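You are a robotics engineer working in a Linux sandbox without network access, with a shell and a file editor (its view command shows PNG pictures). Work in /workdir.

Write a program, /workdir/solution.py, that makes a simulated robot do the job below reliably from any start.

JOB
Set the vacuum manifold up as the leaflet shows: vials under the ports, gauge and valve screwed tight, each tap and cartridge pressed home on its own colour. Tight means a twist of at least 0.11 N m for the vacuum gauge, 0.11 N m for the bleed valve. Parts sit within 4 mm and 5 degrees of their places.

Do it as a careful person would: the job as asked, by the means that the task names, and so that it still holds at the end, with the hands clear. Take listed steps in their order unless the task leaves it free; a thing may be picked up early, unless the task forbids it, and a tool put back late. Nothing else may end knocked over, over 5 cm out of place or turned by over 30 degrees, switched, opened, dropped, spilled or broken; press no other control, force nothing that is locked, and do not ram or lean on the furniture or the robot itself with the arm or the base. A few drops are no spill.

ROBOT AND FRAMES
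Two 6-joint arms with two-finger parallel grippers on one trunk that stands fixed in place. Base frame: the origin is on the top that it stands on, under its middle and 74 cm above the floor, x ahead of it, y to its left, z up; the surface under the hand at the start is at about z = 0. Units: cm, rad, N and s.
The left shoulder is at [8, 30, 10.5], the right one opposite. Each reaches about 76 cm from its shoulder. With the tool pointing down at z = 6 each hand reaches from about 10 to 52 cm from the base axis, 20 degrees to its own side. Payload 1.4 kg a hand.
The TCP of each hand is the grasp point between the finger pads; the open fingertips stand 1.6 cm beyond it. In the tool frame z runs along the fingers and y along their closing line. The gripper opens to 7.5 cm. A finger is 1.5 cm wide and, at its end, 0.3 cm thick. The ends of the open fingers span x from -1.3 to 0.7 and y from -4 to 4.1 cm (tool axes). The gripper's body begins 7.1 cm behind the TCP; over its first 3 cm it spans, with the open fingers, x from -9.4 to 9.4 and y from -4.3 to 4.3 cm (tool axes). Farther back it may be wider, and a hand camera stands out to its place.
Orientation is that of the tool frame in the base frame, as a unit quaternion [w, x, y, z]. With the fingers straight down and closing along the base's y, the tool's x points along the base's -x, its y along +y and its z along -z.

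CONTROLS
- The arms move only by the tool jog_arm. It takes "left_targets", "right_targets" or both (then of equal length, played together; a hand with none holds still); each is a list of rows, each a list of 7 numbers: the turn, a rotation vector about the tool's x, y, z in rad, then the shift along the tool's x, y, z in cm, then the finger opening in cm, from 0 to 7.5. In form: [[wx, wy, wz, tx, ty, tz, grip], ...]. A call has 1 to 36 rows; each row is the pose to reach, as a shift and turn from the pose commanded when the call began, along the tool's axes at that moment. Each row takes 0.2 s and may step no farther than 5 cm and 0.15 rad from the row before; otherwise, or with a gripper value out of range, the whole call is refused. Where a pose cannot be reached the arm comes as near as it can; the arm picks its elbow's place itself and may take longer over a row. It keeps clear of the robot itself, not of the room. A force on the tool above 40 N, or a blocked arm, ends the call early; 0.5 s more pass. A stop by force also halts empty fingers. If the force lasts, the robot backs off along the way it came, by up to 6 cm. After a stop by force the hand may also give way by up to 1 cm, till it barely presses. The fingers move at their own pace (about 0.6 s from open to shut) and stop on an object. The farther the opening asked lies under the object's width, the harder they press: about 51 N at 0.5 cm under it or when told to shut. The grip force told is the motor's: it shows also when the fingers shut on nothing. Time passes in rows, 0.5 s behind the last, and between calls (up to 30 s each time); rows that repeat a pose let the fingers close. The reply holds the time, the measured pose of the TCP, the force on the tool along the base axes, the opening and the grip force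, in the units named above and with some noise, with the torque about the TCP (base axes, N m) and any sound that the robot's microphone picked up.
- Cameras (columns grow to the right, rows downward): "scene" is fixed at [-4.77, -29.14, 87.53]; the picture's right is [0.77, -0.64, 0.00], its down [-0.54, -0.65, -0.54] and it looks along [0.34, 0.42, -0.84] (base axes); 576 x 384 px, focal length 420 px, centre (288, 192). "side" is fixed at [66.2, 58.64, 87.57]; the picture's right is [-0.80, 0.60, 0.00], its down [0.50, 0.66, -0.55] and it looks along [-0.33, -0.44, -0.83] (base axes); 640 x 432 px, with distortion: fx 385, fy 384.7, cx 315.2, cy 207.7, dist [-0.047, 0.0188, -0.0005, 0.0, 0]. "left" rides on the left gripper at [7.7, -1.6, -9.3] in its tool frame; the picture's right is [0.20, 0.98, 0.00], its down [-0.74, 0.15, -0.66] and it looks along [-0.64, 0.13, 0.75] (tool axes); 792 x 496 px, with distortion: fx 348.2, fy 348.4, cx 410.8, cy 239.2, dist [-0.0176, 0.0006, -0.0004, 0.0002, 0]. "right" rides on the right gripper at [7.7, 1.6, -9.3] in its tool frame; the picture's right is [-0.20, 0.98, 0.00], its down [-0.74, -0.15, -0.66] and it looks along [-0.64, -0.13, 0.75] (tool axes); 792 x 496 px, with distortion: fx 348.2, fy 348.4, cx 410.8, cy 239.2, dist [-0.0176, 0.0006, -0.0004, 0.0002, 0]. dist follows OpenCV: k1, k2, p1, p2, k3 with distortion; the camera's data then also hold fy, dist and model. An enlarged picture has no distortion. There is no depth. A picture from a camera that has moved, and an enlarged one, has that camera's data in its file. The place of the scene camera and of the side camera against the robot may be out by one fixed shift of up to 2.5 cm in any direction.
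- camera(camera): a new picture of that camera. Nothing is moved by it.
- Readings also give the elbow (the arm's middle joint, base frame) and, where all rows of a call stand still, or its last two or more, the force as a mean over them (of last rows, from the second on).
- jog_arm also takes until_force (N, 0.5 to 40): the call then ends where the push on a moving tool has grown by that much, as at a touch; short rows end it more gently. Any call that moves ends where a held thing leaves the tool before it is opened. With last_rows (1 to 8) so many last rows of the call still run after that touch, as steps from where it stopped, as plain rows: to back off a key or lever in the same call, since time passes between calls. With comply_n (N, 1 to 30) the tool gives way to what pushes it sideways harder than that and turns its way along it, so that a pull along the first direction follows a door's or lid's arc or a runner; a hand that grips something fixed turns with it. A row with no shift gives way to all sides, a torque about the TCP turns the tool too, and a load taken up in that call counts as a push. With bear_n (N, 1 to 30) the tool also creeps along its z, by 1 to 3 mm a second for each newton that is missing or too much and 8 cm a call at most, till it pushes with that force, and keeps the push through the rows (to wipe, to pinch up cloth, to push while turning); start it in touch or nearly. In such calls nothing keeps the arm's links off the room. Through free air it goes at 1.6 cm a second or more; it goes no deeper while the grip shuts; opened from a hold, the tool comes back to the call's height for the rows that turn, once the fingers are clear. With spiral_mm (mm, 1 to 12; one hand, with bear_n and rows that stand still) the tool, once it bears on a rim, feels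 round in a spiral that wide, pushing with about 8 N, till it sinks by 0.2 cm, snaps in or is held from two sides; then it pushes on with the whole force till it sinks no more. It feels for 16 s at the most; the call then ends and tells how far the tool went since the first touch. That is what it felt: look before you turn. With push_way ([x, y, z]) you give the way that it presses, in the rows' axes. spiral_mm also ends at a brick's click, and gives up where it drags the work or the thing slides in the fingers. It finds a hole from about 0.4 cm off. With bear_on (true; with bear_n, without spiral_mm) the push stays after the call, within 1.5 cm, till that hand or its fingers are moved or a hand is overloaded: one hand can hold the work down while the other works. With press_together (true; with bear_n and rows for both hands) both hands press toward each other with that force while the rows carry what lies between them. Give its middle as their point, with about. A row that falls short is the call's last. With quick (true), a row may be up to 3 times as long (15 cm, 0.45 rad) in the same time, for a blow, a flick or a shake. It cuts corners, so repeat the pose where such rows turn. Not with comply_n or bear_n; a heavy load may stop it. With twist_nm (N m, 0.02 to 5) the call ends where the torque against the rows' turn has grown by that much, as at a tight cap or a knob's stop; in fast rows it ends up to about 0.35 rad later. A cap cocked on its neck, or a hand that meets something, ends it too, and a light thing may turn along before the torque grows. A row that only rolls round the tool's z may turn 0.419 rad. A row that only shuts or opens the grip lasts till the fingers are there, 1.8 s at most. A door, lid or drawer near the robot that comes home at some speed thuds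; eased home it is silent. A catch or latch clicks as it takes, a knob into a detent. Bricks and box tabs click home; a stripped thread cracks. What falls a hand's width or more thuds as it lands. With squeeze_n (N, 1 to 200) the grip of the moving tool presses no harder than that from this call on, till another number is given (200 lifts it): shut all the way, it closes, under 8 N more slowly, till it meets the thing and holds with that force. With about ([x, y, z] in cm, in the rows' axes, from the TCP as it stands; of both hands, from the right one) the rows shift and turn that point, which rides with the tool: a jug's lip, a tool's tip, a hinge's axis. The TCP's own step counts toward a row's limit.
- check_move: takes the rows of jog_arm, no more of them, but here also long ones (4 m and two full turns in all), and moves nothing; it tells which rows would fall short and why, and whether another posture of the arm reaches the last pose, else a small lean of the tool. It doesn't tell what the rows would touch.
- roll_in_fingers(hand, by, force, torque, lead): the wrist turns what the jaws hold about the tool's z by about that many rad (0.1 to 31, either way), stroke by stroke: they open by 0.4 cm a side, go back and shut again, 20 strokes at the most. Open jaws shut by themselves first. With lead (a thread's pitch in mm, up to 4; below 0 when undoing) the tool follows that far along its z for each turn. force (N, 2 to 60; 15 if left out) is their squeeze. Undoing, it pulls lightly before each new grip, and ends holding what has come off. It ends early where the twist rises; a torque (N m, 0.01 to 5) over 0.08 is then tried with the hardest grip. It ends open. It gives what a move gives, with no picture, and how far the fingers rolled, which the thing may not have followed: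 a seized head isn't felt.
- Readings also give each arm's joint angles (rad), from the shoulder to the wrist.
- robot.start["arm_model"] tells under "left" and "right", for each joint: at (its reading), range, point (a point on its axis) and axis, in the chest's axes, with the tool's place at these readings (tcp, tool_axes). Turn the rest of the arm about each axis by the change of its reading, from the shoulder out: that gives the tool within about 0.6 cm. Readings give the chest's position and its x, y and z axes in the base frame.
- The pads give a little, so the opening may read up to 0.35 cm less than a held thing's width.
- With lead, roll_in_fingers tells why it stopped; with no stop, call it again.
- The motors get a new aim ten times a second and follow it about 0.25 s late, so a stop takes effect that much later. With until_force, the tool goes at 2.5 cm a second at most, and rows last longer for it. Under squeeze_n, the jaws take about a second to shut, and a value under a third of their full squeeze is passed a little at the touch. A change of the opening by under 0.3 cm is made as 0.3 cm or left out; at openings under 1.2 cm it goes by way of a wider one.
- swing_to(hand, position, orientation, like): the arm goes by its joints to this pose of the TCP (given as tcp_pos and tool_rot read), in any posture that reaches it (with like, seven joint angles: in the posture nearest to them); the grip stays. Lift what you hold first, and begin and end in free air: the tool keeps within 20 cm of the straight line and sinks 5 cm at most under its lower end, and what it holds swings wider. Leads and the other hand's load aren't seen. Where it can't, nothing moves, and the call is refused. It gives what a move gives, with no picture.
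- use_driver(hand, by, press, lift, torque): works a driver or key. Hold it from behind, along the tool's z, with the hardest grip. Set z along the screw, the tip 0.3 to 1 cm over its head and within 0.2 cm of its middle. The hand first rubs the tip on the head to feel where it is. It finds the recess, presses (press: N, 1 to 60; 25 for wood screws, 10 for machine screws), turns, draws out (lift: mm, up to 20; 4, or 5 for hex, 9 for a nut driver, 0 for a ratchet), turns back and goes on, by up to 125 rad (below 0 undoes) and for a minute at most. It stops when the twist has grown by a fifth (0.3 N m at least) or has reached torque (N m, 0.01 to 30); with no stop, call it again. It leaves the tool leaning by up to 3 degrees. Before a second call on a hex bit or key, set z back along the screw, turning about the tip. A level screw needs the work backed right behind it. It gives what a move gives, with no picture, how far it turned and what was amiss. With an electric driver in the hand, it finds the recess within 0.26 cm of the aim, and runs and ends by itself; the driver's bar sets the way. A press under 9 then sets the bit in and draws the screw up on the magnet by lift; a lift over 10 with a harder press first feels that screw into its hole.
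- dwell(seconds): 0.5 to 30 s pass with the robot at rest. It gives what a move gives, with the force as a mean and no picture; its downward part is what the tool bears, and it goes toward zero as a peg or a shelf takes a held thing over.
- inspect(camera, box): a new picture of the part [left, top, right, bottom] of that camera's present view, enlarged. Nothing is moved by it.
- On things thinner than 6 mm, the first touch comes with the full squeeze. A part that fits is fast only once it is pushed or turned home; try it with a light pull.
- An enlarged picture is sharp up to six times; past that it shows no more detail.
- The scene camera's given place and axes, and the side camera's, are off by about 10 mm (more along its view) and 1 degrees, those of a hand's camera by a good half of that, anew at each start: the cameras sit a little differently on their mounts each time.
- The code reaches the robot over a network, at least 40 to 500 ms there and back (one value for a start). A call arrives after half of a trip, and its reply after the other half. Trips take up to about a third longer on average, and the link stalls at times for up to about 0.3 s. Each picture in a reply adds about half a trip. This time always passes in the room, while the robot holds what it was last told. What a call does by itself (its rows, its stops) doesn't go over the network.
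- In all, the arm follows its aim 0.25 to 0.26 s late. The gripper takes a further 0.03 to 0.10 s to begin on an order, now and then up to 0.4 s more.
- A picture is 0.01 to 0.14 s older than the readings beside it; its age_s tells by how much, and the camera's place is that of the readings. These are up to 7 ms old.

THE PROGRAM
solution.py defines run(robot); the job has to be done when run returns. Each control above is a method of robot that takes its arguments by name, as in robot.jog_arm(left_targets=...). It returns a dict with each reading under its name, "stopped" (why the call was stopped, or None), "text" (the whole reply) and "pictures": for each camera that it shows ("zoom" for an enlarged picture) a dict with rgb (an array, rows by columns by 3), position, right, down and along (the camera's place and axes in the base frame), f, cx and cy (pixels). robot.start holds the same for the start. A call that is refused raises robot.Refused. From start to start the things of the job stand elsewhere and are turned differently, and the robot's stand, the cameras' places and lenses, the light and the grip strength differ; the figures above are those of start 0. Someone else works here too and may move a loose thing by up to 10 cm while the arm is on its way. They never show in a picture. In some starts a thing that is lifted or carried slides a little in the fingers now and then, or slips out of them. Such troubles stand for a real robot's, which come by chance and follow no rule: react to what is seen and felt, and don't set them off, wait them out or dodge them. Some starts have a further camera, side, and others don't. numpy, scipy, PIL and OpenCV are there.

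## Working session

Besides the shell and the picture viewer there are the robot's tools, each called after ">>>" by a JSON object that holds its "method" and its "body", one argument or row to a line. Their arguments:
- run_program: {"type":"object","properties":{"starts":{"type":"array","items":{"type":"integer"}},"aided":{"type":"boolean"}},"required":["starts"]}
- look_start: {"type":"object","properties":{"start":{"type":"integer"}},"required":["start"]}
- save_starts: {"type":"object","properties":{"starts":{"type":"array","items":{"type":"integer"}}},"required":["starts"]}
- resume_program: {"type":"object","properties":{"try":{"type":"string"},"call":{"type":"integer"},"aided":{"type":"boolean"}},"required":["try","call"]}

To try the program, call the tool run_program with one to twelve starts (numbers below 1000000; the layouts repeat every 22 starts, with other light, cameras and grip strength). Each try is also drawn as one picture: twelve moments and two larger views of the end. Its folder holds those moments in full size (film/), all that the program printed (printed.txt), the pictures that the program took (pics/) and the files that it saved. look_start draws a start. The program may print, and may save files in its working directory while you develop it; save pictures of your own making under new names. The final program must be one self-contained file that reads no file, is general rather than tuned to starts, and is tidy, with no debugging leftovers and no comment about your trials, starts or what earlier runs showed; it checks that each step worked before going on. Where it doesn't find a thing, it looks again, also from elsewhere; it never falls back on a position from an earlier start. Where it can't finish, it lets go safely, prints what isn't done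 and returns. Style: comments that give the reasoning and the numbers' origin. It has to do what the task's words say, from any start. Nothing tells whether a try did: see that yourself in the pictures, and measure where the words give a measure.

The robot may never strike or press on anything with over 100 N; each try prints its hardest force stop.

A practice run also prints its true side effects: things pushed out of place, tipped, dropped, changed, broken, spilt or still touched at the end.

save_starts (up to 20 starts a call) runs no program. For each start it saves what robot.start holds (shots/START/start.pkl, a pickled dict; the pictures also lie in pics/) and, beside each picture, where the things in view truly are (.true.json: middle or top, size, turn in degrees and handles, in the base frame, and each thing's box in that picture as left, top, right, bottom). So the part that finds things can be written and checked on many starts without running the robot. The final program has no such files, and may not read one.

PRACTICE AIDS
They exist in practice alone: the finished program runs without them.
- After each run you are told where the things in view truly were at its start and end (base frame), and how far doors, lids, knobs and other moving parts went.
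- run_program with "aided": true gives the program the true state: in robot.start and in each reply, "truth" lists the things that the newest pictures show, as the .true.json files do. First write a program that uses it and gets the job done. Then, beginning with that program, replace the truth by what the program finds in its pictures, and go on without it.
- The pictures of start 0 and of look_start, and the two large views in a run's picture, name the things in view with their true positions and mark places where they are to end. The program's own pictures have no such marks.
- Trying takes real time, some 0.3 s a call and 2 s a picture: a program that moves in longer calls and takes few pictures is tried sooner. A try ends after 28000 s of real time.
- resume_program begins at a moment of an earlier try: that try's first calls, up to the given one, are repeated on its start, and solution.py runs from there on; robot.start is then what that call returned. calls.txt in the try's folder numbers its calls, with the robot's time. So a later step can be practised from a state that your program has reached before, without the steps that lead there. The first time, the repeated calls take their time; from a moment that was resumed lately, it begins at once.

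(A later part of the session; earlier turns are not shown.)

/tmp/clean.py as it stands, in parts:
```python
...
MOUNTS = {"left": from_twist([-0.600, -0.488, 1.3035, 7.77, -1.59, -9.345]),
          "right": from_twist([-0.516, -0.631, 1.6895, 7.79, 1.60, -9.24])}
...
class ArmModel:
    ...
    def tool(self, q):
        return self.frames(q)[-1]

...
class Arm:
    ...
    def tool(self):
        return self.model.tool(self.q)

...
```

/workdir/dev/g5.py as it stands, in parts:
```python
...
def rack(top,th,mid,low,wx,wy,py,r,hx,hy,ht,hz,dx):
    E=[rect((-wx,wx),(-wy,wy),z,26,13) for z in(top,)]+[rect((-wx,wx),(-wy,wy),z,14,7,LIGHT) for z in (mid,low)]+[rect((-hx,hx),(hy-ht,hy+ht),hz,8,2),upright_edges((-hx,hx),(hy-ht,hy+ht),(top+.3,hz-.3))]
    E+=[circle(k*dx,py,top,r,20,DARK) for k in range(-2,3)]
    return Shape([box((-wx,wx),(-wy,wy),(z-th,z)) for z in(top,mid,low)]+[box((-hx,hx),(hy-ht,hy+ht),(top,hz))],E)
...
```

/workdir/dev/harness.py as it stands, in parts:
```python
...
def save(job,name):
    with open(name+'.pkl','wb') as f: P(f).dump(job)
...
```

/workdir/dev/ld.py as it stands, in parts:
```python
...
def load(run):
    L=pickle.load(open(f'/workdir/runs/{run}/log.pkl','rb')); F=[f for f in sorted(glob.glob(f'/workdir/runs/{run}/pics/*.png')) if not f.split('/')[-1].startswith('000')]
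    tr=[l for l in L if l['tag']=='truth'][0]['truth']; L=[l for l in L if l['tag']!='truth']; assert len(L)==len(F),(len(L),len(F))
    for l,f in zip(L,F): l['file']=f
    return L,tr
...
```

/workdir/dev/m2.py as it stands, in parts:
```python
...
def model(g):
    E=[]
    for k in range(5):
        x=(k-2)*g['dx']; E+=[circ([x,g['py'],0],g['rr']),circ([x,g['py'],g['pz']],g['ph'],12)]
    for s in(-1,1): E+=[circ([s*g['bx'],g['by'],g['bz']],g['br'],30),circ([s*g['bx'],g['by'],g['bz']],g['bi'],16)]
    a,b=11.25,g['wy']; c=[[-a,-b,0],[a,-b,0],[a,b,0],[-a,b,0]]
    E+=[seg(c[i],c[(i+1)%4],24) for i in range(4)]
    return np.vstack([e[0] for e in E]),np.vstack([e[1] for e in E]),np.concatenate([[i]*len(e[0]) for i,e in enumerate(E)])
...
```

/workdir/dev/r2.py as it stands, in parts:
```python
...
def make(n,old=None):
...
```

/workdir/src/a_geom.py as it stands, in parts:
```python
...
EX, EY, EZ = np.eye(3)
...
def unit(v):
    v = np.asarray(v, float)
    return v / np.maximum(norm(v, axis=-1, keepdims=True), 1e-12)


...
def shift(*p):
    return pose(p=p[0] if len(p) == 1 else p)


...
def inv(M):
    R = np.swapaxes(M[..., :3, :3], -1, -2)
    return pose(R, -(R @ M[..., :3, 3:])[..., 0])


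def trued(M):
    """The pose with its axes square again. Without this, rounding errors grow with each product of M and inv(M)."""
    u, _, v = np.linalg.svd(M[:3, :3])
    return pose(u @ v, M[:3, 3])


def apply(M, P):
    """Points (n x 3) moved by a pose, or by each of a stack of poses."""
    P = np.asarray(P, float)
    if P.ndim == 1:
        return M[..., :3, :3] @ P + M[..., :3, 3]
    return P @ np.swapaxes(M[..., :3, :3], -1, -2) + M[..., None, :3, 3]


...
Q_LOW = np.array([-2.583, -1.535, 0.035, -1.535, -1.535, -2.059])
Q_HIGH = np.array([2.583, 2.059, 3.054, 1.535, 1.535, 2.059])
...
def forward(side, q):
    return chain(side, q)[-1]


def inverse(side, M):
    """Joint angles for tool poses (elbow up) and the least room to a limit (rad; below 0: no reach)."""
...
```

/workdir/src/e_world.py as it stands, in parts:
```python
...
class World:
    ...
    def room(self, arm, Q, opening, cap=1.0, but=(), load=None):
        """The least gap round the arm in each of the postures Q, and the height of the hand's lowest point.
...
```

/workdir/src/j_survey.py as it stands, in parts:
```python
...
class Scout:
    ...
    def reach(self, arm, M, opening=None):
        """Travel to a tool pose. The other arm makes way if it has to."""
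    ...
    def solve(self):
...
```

```bash
cd /workdir/runs/019_start81; ls | head; ls pics | wc -l; ls film; head -c 1500 calls.txt
```

```text
calls.txt
film
film.png
pics
printed.txt
solution.py
370
00_0s.png
01_30s.png
02_80s.png
03_113s.png
04_178s.png
05_239s.png
06_350s.png
07_434s.png
08_607s.png
09_756s.png
10_988s.png
11_1042s.png
1 1.1 s swing_to
2 2.2 s swing_to
3 6.3 s jog_arm
4 9.8 s jog_arm
5 9.9 s camera
6 16.8 s jog_arm
7 17.0 s camera
8 22.5 s jog_arm
9 22.6 s camera
10 27.1 s jog_arm
11 27.2 s camera
12 30.2 s jog_arm
13 30.4 s camera
14 36.6 s jog_arm
15 36.8 s camera
16 44.6 s jog_arm
17 45.4 s jog_arm
18 45.6 s camera
19 48.2 s jog_arm
20 48.3 s camera
21 51.7 s jog_arm
22 51.9 s camera
23 55.7 s jog_arm
24 55.9 s camera
25 59.1 s jog_arm
26 59.2 s camera
27 63.1 s jog_arm
28 63.2 s camera
29 69.9 s jog_arm
30 70.9 s jog_arm
31 71.1 s camera
32 73.1 s jog_arm
33 73.3 s camera
34 79.7 s jog_arm
35 86.2 s jog_arm
36 86.3 s camera
37 90.1 s jog_arm
38 90.2 s camera
39 93.3 s jog_arm
40 93.5 s camera
41 96.3 s jog_arm
42 96.5 s camera
43 101.5 s jog_arm
44 101.6 s camera
45 104.7 s jog_arm
46 104.8 s camera
47 112.7 s jog_arm
48 114.9 s jog_arm
49 115.1 s camera
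50 122.0 s jog_arm
51 127.1 s jog_arm
52 127.2 s camera
53 134.7 s jog_arm
54 140.6 s jog_arm
55 140.8 s camera
56 147.6 s jog_arm
57 147.8 s camera
58 149.8 s jog_arm
59 149.9 s camera
60 152.8 s jog_arm
61 153.0 s camera
62 155.6 s jog_arm
63 155.8 s camera
64 159.2 s jog_arm
65 159.3 s camera
66 165.8 s jog_arm
67 166.0 s camera
68 174.0 s jog_arm
69 177.8 s jog_arm
70 178.0 s camera
71 191.7 s jog_arm
72 195.1 s jog_arm
73 195.3 s camera
74 203.4 s jog_arm
75 205.7 s jog_arm
76 205.8 s camera
77 226.8 s jog_arm
78 226.9 s camera
79 228.9 s jog_arm
80 229.9 s jog_arm
81 232.2 s jog_arm
82 233.3 s jog_arm
83 234.3 s jog_arm
84 235.4 s
```

View /workdir/runs/019_start81/film.png

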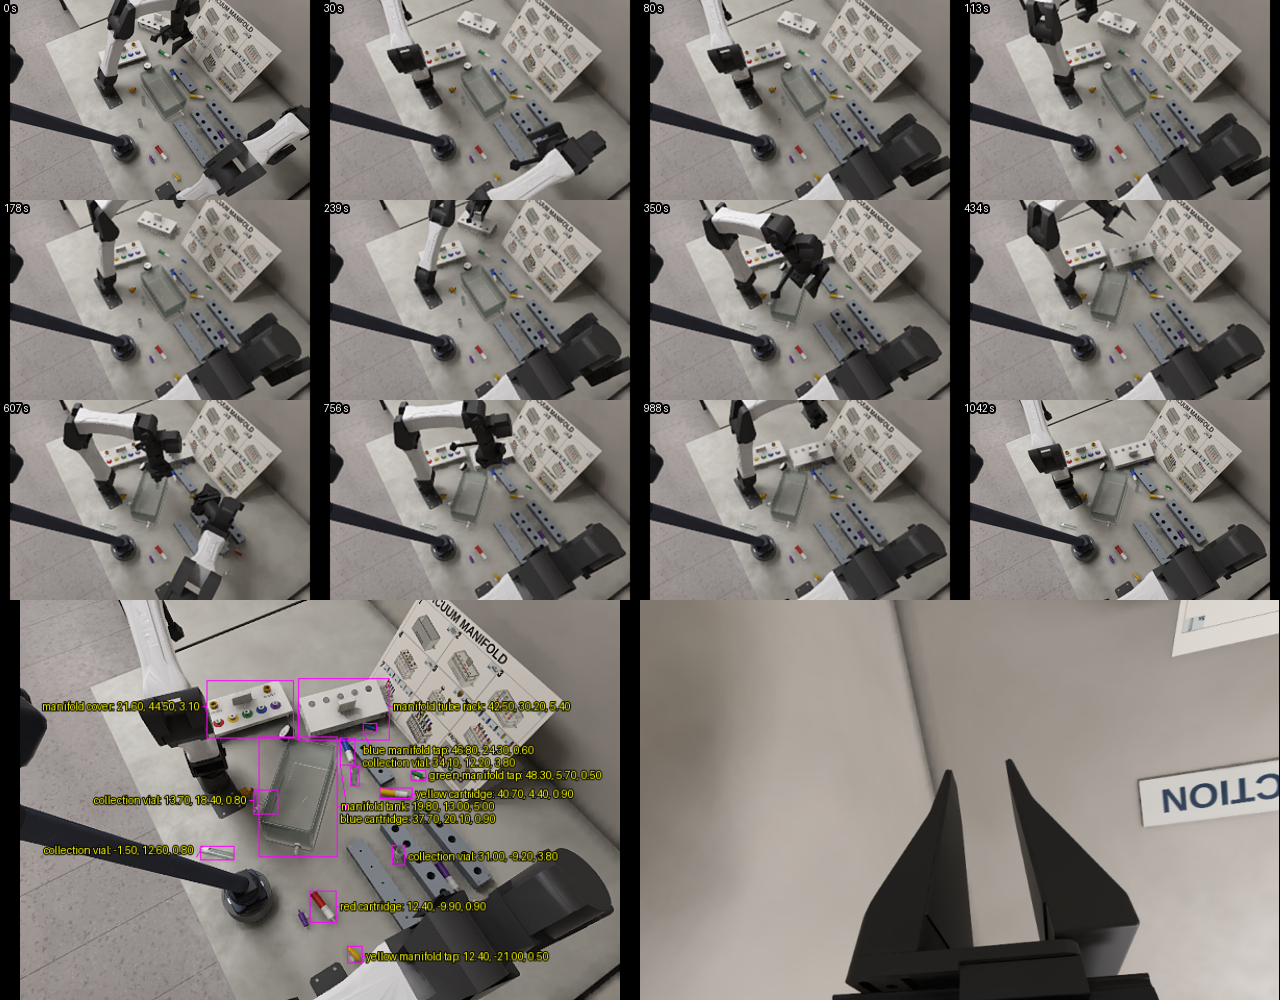

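```bash
cd /workdir/runs/019_start31; tail -75 calls.txt | awk '{printf "%s:%s:%s ", $1,$2,$4} END {print ""}'; ls pics | tail -24 | tr '\n' ' '; ls film; cat pics/$(ls pics | grep json | tail -1) | head -c 700; grep -c . printed.txt
```

```text
910:1586.6:jog_arm 911:1588.1:jog_arm 912:1589.7:jog_arm 913:1591.5:jog_arm 914:1591.5:inspect 915:1598.0:jog_arm 916:1601.8:jog_arm 917:1601.8:inspect 918:1601.9:inspect 919:1603.0:jog_arm 920:1604.0:jog_arm 921:1605.8:jog_arm 922:1605.9:inspect 923:1606.0:inspect 924:1607.5:jog_arm 925:1610.1:jog_arm 926:1611.3:jog_arm 927:1612.5:jog_arm 928:1614.3:jog_arm 929:1614.3:inspect 930:1614.5:inspect 931:1623.0:jog_arm 932:1626.2:jog_arm 933:1631.0:jog_arm 934:1631.1:inspect 935:1633.0:jog_arm 936:1634.0:jog_arm 937:1635.9:jog_arm 938:1636.9:jog_arm 939:1638.1:jog_arm 940:1639.7:jog_arm 941:1639.7:inspect 942:1646.5:jog_arm 943:1646.5:inspect 944:1648.7:jog_arm 945:1649.8:jog_arm 946:1652.0:jog_arm 947:1656.6:jog_arm 948:1664.4:jog_arm 949:1667.6:jog_arm 950:1667.7:inspect 951:1669.0:jog_arm 952:1670.0:jog_arm 953:1671.5:jog_arm 954:1672.7:jog_arm 955:1673.8:jog_arm 956:1675.6:jog_arm 957:1676.6:jog_arm 958:1677.5:jog_arm 959:1678.5:jog_arm 960:1680.1:jog_arm 961:1681.9:jog_arm 962:1681.9:inspect 963:1689.9:jog_arm 964:1691.3:jog_arm 965:1698.9:jog_arm 966:1699.8:jog_arm 967:1699.9:inspect 968:1700.0:inspect 969:1701.2:jog_arm 970:1702.2:jog_arm 971:1703.1:jog_arm 972:1705.1:jog_arm 973:1705.2:inspect 974:1705.3:inspect 975:1706.8:jog_arm 976:1709.4:jog_arm 977:1710.6:jog_arm 978:1711.7:jog_arm 979:1713.2:jog_arm 980:1713.3:inspect 981:1713.4:inspect 982:1722.1:jog_arm 983:1725.9:jog_arm 984:1733.3:jog_arm 
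948_zoom.json 948_zoom.png 959_zoom.json 959_zoom.png 962_zoom.json 962_zoom.png 968_zoom.json 968_zoom.png 973_zoom.json 973_zoom.png 976_zoom.json 976_zoom.png 977_zoom.json 977_zoom.png 981_zoom.json 981_zoom.png 982_zoom.json 982_zoom.png 988_zoom.json 988_zoom.png 989_zoom.json 989_zoom.png 993_zoom.json 993_zoom.png 00_0s.png
01_45s.png
02_110s.png
03_186s.png
04_291s.png
05_408s.png
06_629s.png
07_870s.png
08_1076s.png
09_1262s.png
10_1560s.png
11_1733s.png
{"position": [32.69, -19.13, 12.74], "right": [-0.991, 0.1102, -0.0756], "down": [-0.0465, 0.2469, 0.9679], "along": [0.1253, 0.9628, -0.2396], "f": 823.3, "cx": 404.1, "cy": 573.1, "age_s": 0.035}55
```

View /workdir/runs/019_start31/film.png

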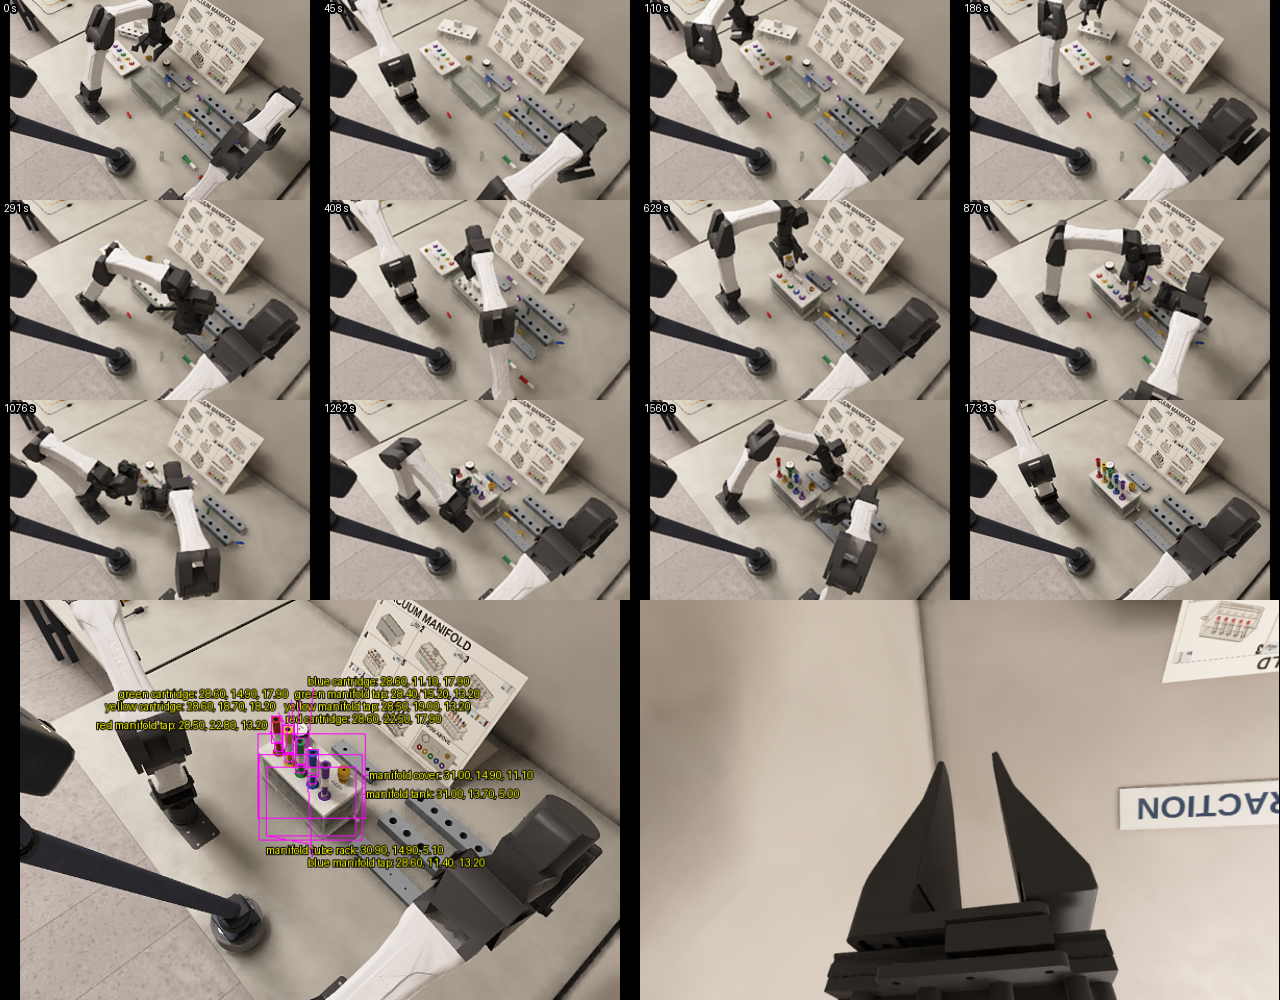

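```bash
cd /workdir/runs/019_start31; python3 -c "
from PIL import Image
names=['981','982','988','989','993']
import glob,json
fs=sorted(glob.glob('pics/*_zoom.png'),key=lambda f:int(f.split('/')[1].split('_')[0]))[-6:]
print(fs)
W=Image.new('RGB',(1584,3*496))
for k,f in enumerate(fs):
    im=Image.open(f); print(im.size,json.load(open(f[:-3]+'json'))['position']); W.paste(im.resize((792,496)),((k%2)*792,(k//2)*496))
W.save('/workdir/v/a.png')"
```

```text
['pics/1027_zoom.png', 'pics/1028_zoom.png', 'pics/1033_zoom.png', 'pics/1034_zoom.png', 'pics/1040_zoom.png', 'pics/1041_zoom.png']
(792, 498) [21.56, 15.35, 30.69]
(792, 498) [48.35, 0.58, 19.56]
(792, 498) [21.13, 15.01, 28.65]
(792, 498) [48.32, 0.62, 19.49]
(792, 498) [21.51, 16.09, 30.34]
(792, 498) [48.29, 0.66, 19.42]
```

View /workdir/v/a.png

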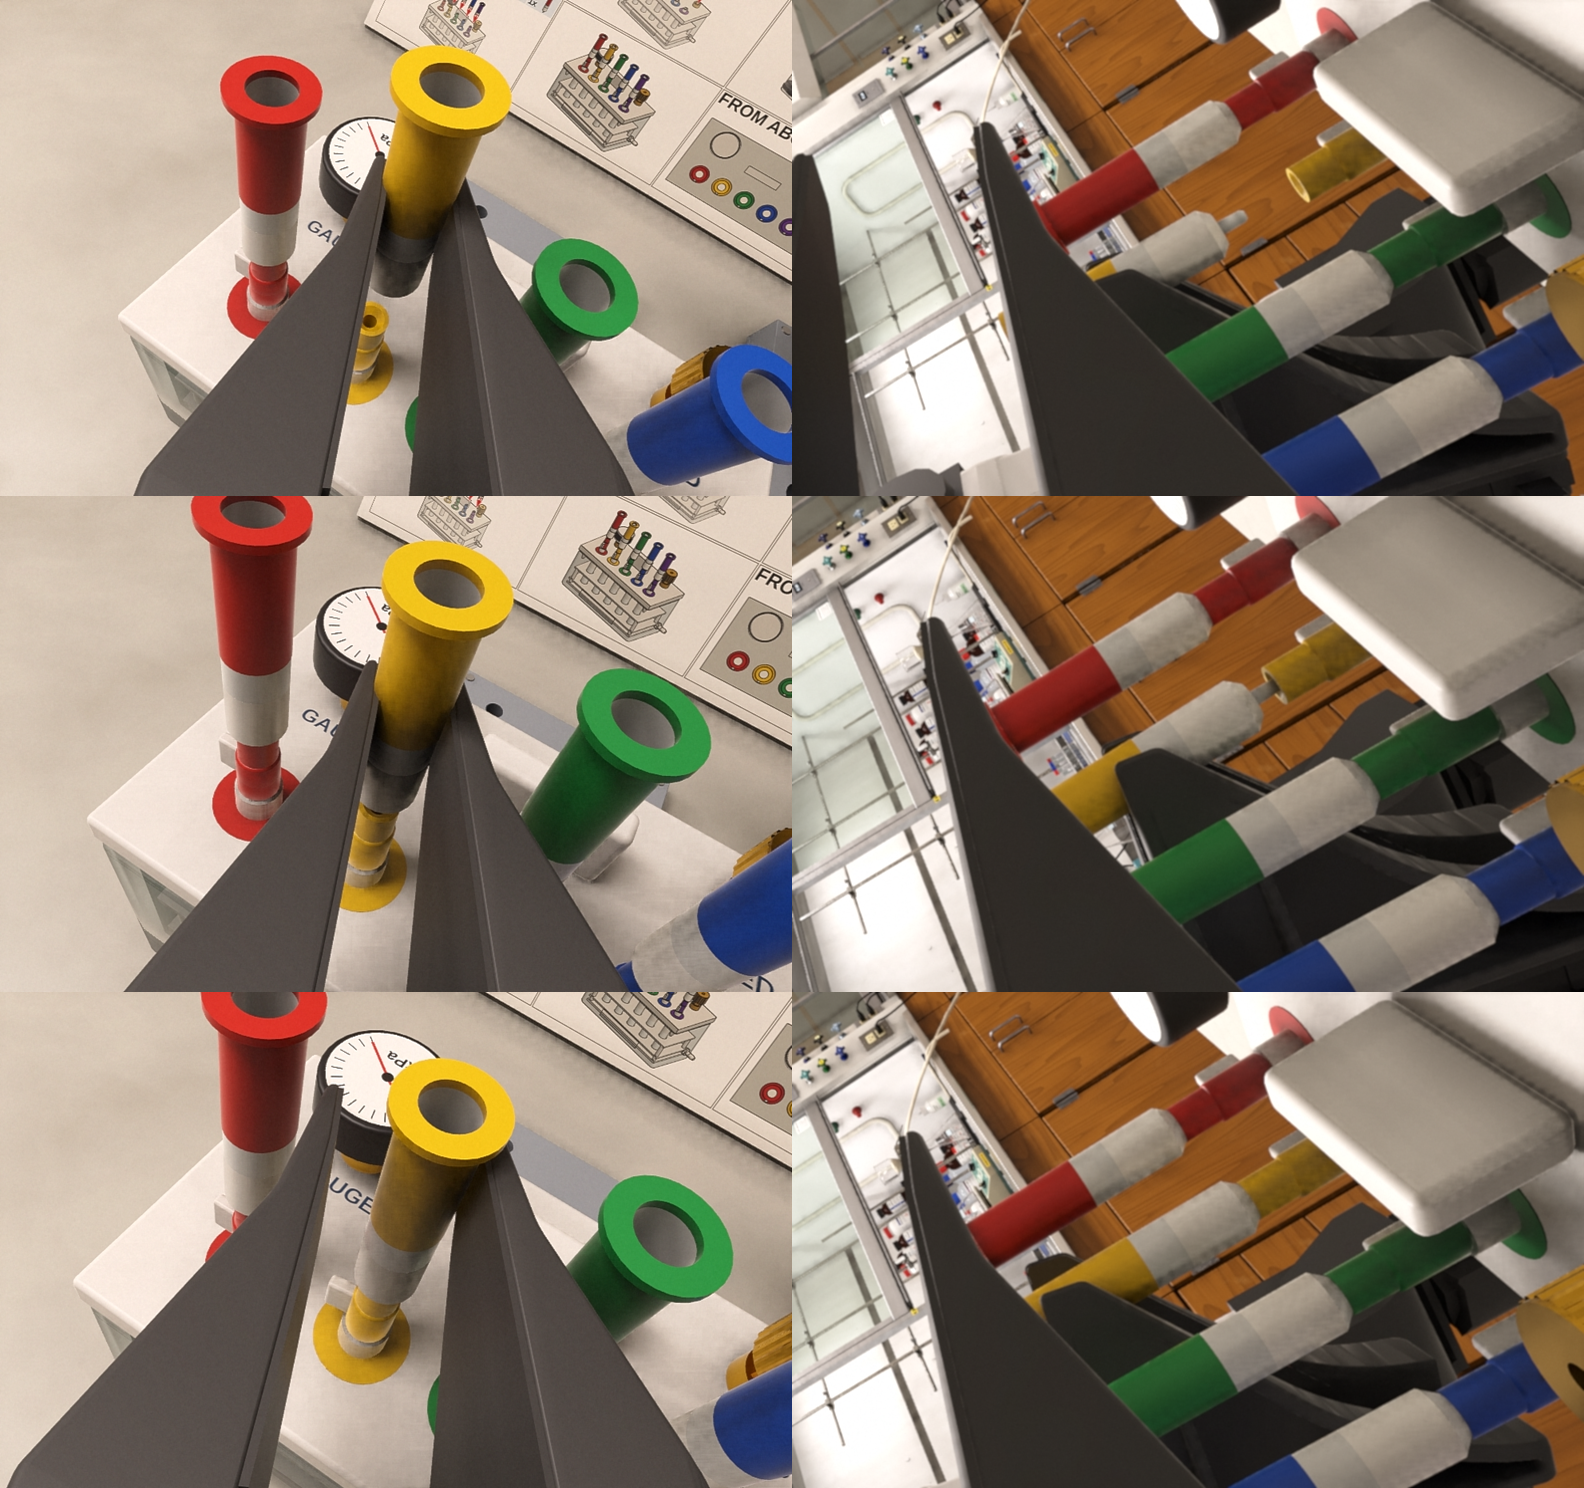

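```bash
cd /workdir/runs/019_start81; sed -n 76,175p calls.txt | awk '{printf "%s:%d:%s ", $1,$2,substr($4,1,3)} END {print ""}'; python3 -c "
from PIL import Image, ImageDraw
import glob,json
fs=sorted(glob.glob('pics/*.png'),key=lambda f:int(f.split('/')[1].split('_')[0]))
print([f[5:-4] for f in fs[30:66]])
i0=[k for k,f in enumerate(fs) if 'zoom' in f][0]
print(i0)
fs=fs[36:56]
W=Image.new('RGB',(4*450,5*282))
for k,f in enumerate(fs):
    im=Image.open(f).resize((450,282)); ImageDraw.Draw(im).text((3,3),f[5:-4]+' '+str(json.load(open(f[:-3]+'json'))['position']),fill=(255,0,0)); W.paste(im,((k%4)*450,(k//4)*282))
W.save('/workdir/v/a.png')"
```

```text
76:205:cam 77:226:jog 78:226:cam 79:228:jog 80:229:jog 81:232:jog 82:233:jog 83:234:jog 84:235:jog 85:236:jog 86:238:jog 87:239:jog 88:240:jog 89:241:jog 90:243:jog 91:245:jog 92:246:jog 93:248:jog 94:249:jog 95:249:cam 96:256:jog 97:261:jog 98:261:cam 99:262:cam 100:262:ins 101:263:jog 102:268:jog 103:269:cam 104:271:jog 105:272:jog 106:274:jog 107:275:jog 108:276:jog 109:278:jog 110:279:jog 111:279:cam 112:279:ins 113:284:jog 114:284:ins 115:290:jog 116:295:jog 117:295:ins 118:300:jog 119:300:ins 120:302:jog 121:303:jog 122:305:jog 123:306:jog 124:309:jog 125:310:jog 126:311:ins 127:317:jog 128:322:jog 129:328:jog 130:328:ins 131:330:jog 132:331:ins 133:331:ins 134:332:jog 135:332:ins 136:333:ins 137:338:jog 138:341:jog 139:341:cam 140:349:jog 141:352:jog 142:352:cam 143:355:jog 144:356:cam 145:362:jog 146:363:cam 147:370:jog 148:373:jog 149:373:cam 150:376:jog 151:376:cam 152:380:jog 153:380:cam 154:386:jog 155:386:cam 156:389:jog 157:390:cam 158:393:jog 159:393:cam 160:401:jog 161:402:jog 162:403:cam 163:411:jog 164:413:jog 165:418:jog 166:418:ins 167:420:jog 168:420:ins 169:421:ins 170:427:jog 171:428:jog 172:429:ins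 173:429:ins 174:434:jog 175:437:jog 
['081_left', '083_left', '086_left', '090_left', '094_left', '098_left', '101_left', '119_left', '123_left', '124_left', '125_zoom', '128_left', '137_left', '138_zoom', '140_zoom', '144_zoom', '146_zoom', '154_zoom', '159_zoom', '161_zoom', '162_zoom', '164_zoom', '165_zoom', '168_left', '172_left', '174_left', '176_left', '180_left', '182_left', '184_left', '186_left', '189_left', '191_left', '194_left', '199_zoom', '201_zoom']
40
```

View /workdir/v/a.png

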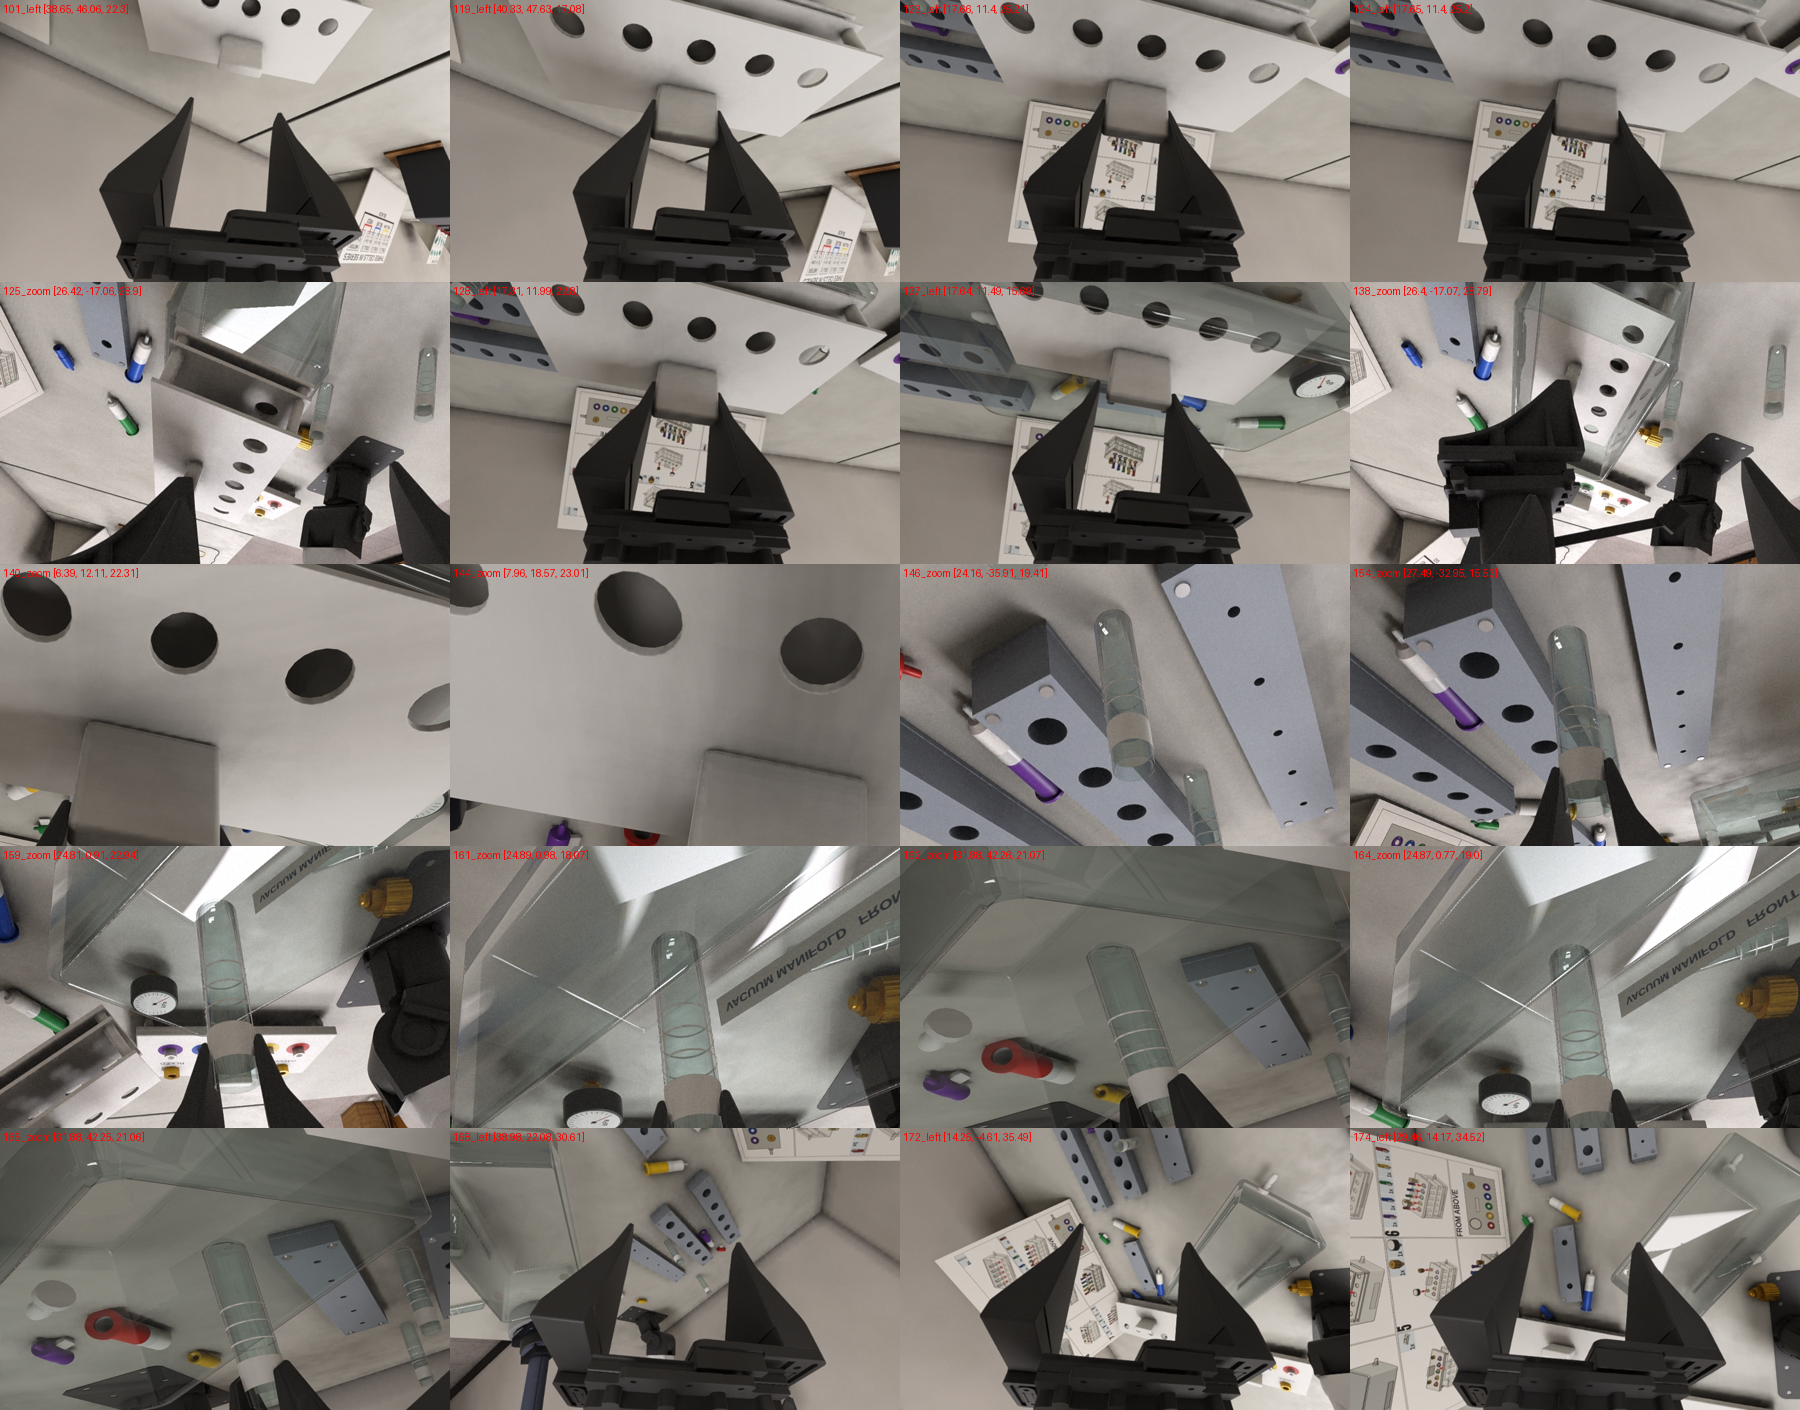

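```bash
cd /workdir/dev; grep -n "def cartridge_shape" -A6 ../src/c_shapes.py; grep -n "def tap_shape" -A8 ../src/c_shapes.py; cat > t14.py <<'EOF'
from r2 import *
import json
S=make(15); arm=S.arms['left']
def q_of(n):
    d=json.load(open(f'../runs/019_start81/pics/{n}_left.json')); C=np.eye(4); C[:3,:3]=np.array([d['right'],d['down'],d['along']]).T; C[:3,3]=d['position']
    return inverse('left',trued(C)@inv(MOUNTS['left']))
for n in (123,128,137): q,r=q_of(n); print(n,q,r,forward('left',q)[:3,3],forward('left',q)[:3,2],forward('left',q)[:3,0])
print(Q_LOW,Q_HIGH)
S.rack.pose=S.places[S.rack].pose; print('handle',apply(S.rack.pose,[0,1.28,8.77]))
q=q_of(137)[0]; M=arm.model.tool(q); print(M[:3,3])
for share in (0,0.7,20):
    way=unit(EZ-share*M[:3,2]); Q,reach=arm.model.solve(shift(np.outer(np.arange(-2,6,0.7),way))@M)
    print(share,'reach',reach.round(2),'\n gap',S.world.room(arm,Q,5.2,1.5)[0].round(2))
EOF
python t14.py
```

```text
67:def cartridge_shape(colour):
68-    profile = [(0, 0), (0.18, 0), (0.21, 0.75), (0.455, 0.75), (0.8, 1.07), (0.8, 3.79), (0.8, 7.22), (1.045, 7.22),
69-               (1.045, 7.4), (0, 7.4)]
70-    return turned(profile, [ANY] * 5 + [colour] * 4, [(3.79, 0.8, colour)])
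71-
72-
73-def vial_shape():
53:def tap_shape(colour):
54-    """The lever points along x."""
55-    body = turned([(0, 0), (0.17, 0), (0.19, 0.78), (0.55, 0.78), (0.6, 0.86), (0.6, 2.42), (0.54, 2.42), (0.54, 3.58),
56-                   (0, 3.58)], [colour] * 8, step=0.15)
57-    lever = (0.55, 1.28), span(0.18), (1.07, 2.2)
58-    funnel = circle(0, 0, 3.58, 0.41, 14)
59-
60-    def curved(eye):
61-        steep = eye[2] - 3.58 > 0.7 * norm(eye[:2])
123 [-0.69 -0.06  1.61  1.32 -0.22 -0.65] 0.2166460488024673 [28.16 12.86 19.05] [ 0.34 -0.   -0.94] [-0.94  0.01 -0.34]
128 [-0.69 -0.11  1.75  1.21 -0.23 -0.64] 0.32654778796153927 [27.98 13.37 16.94] [ 0.36 -0.01 -0.93] [-0.93  0.02 -0.36]
137 [-0.7  -0.1   2.02  0.92 -0.24 -0.64] 0.6132306378435166 [28.36 12.83  9.9 ] [ 0.37 -0.01 -0.93] [-0.93  0.02 -0.37]
[-2.58 -1.53  0.04 -1.53 -1.53 -2.06] [2.58 2.06 3.05 1.53 1.53 2.06]
handle [28.05 13.12  9.48]
[28.25 12.83  9.5 ]
0 reach [0.69 0.67 0.64 0.61 0.58 0.55 0.53 0.5  0.47 0.44 0.42 0.39] 
 gap [0.28 0.28 0.28 0.28 0.28 0.32 0.86 1.5  1.5  1.5  1.5  1.5 ]
0.7 reach [0.7  0.67 0.64 0.61 0.58 0.55 0.52 0.5  0.47 0.44 0.41 0.38] 
 gap [0.27 0.27 0.28 0.28 0.28 0.32 0.84 1.49 1.5  1.5  1.5  1.5 ]
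20 reach [0.69 0.67 0.64 0.61 0.58 0.55 0.52 0.5  0.47 0.44 0.41 0.38] 
 gap [0.27 0.26 0.27 0.28 0.29 0.31 0.76 1.41 1.5  1.5  1.5  1.5 ]
```

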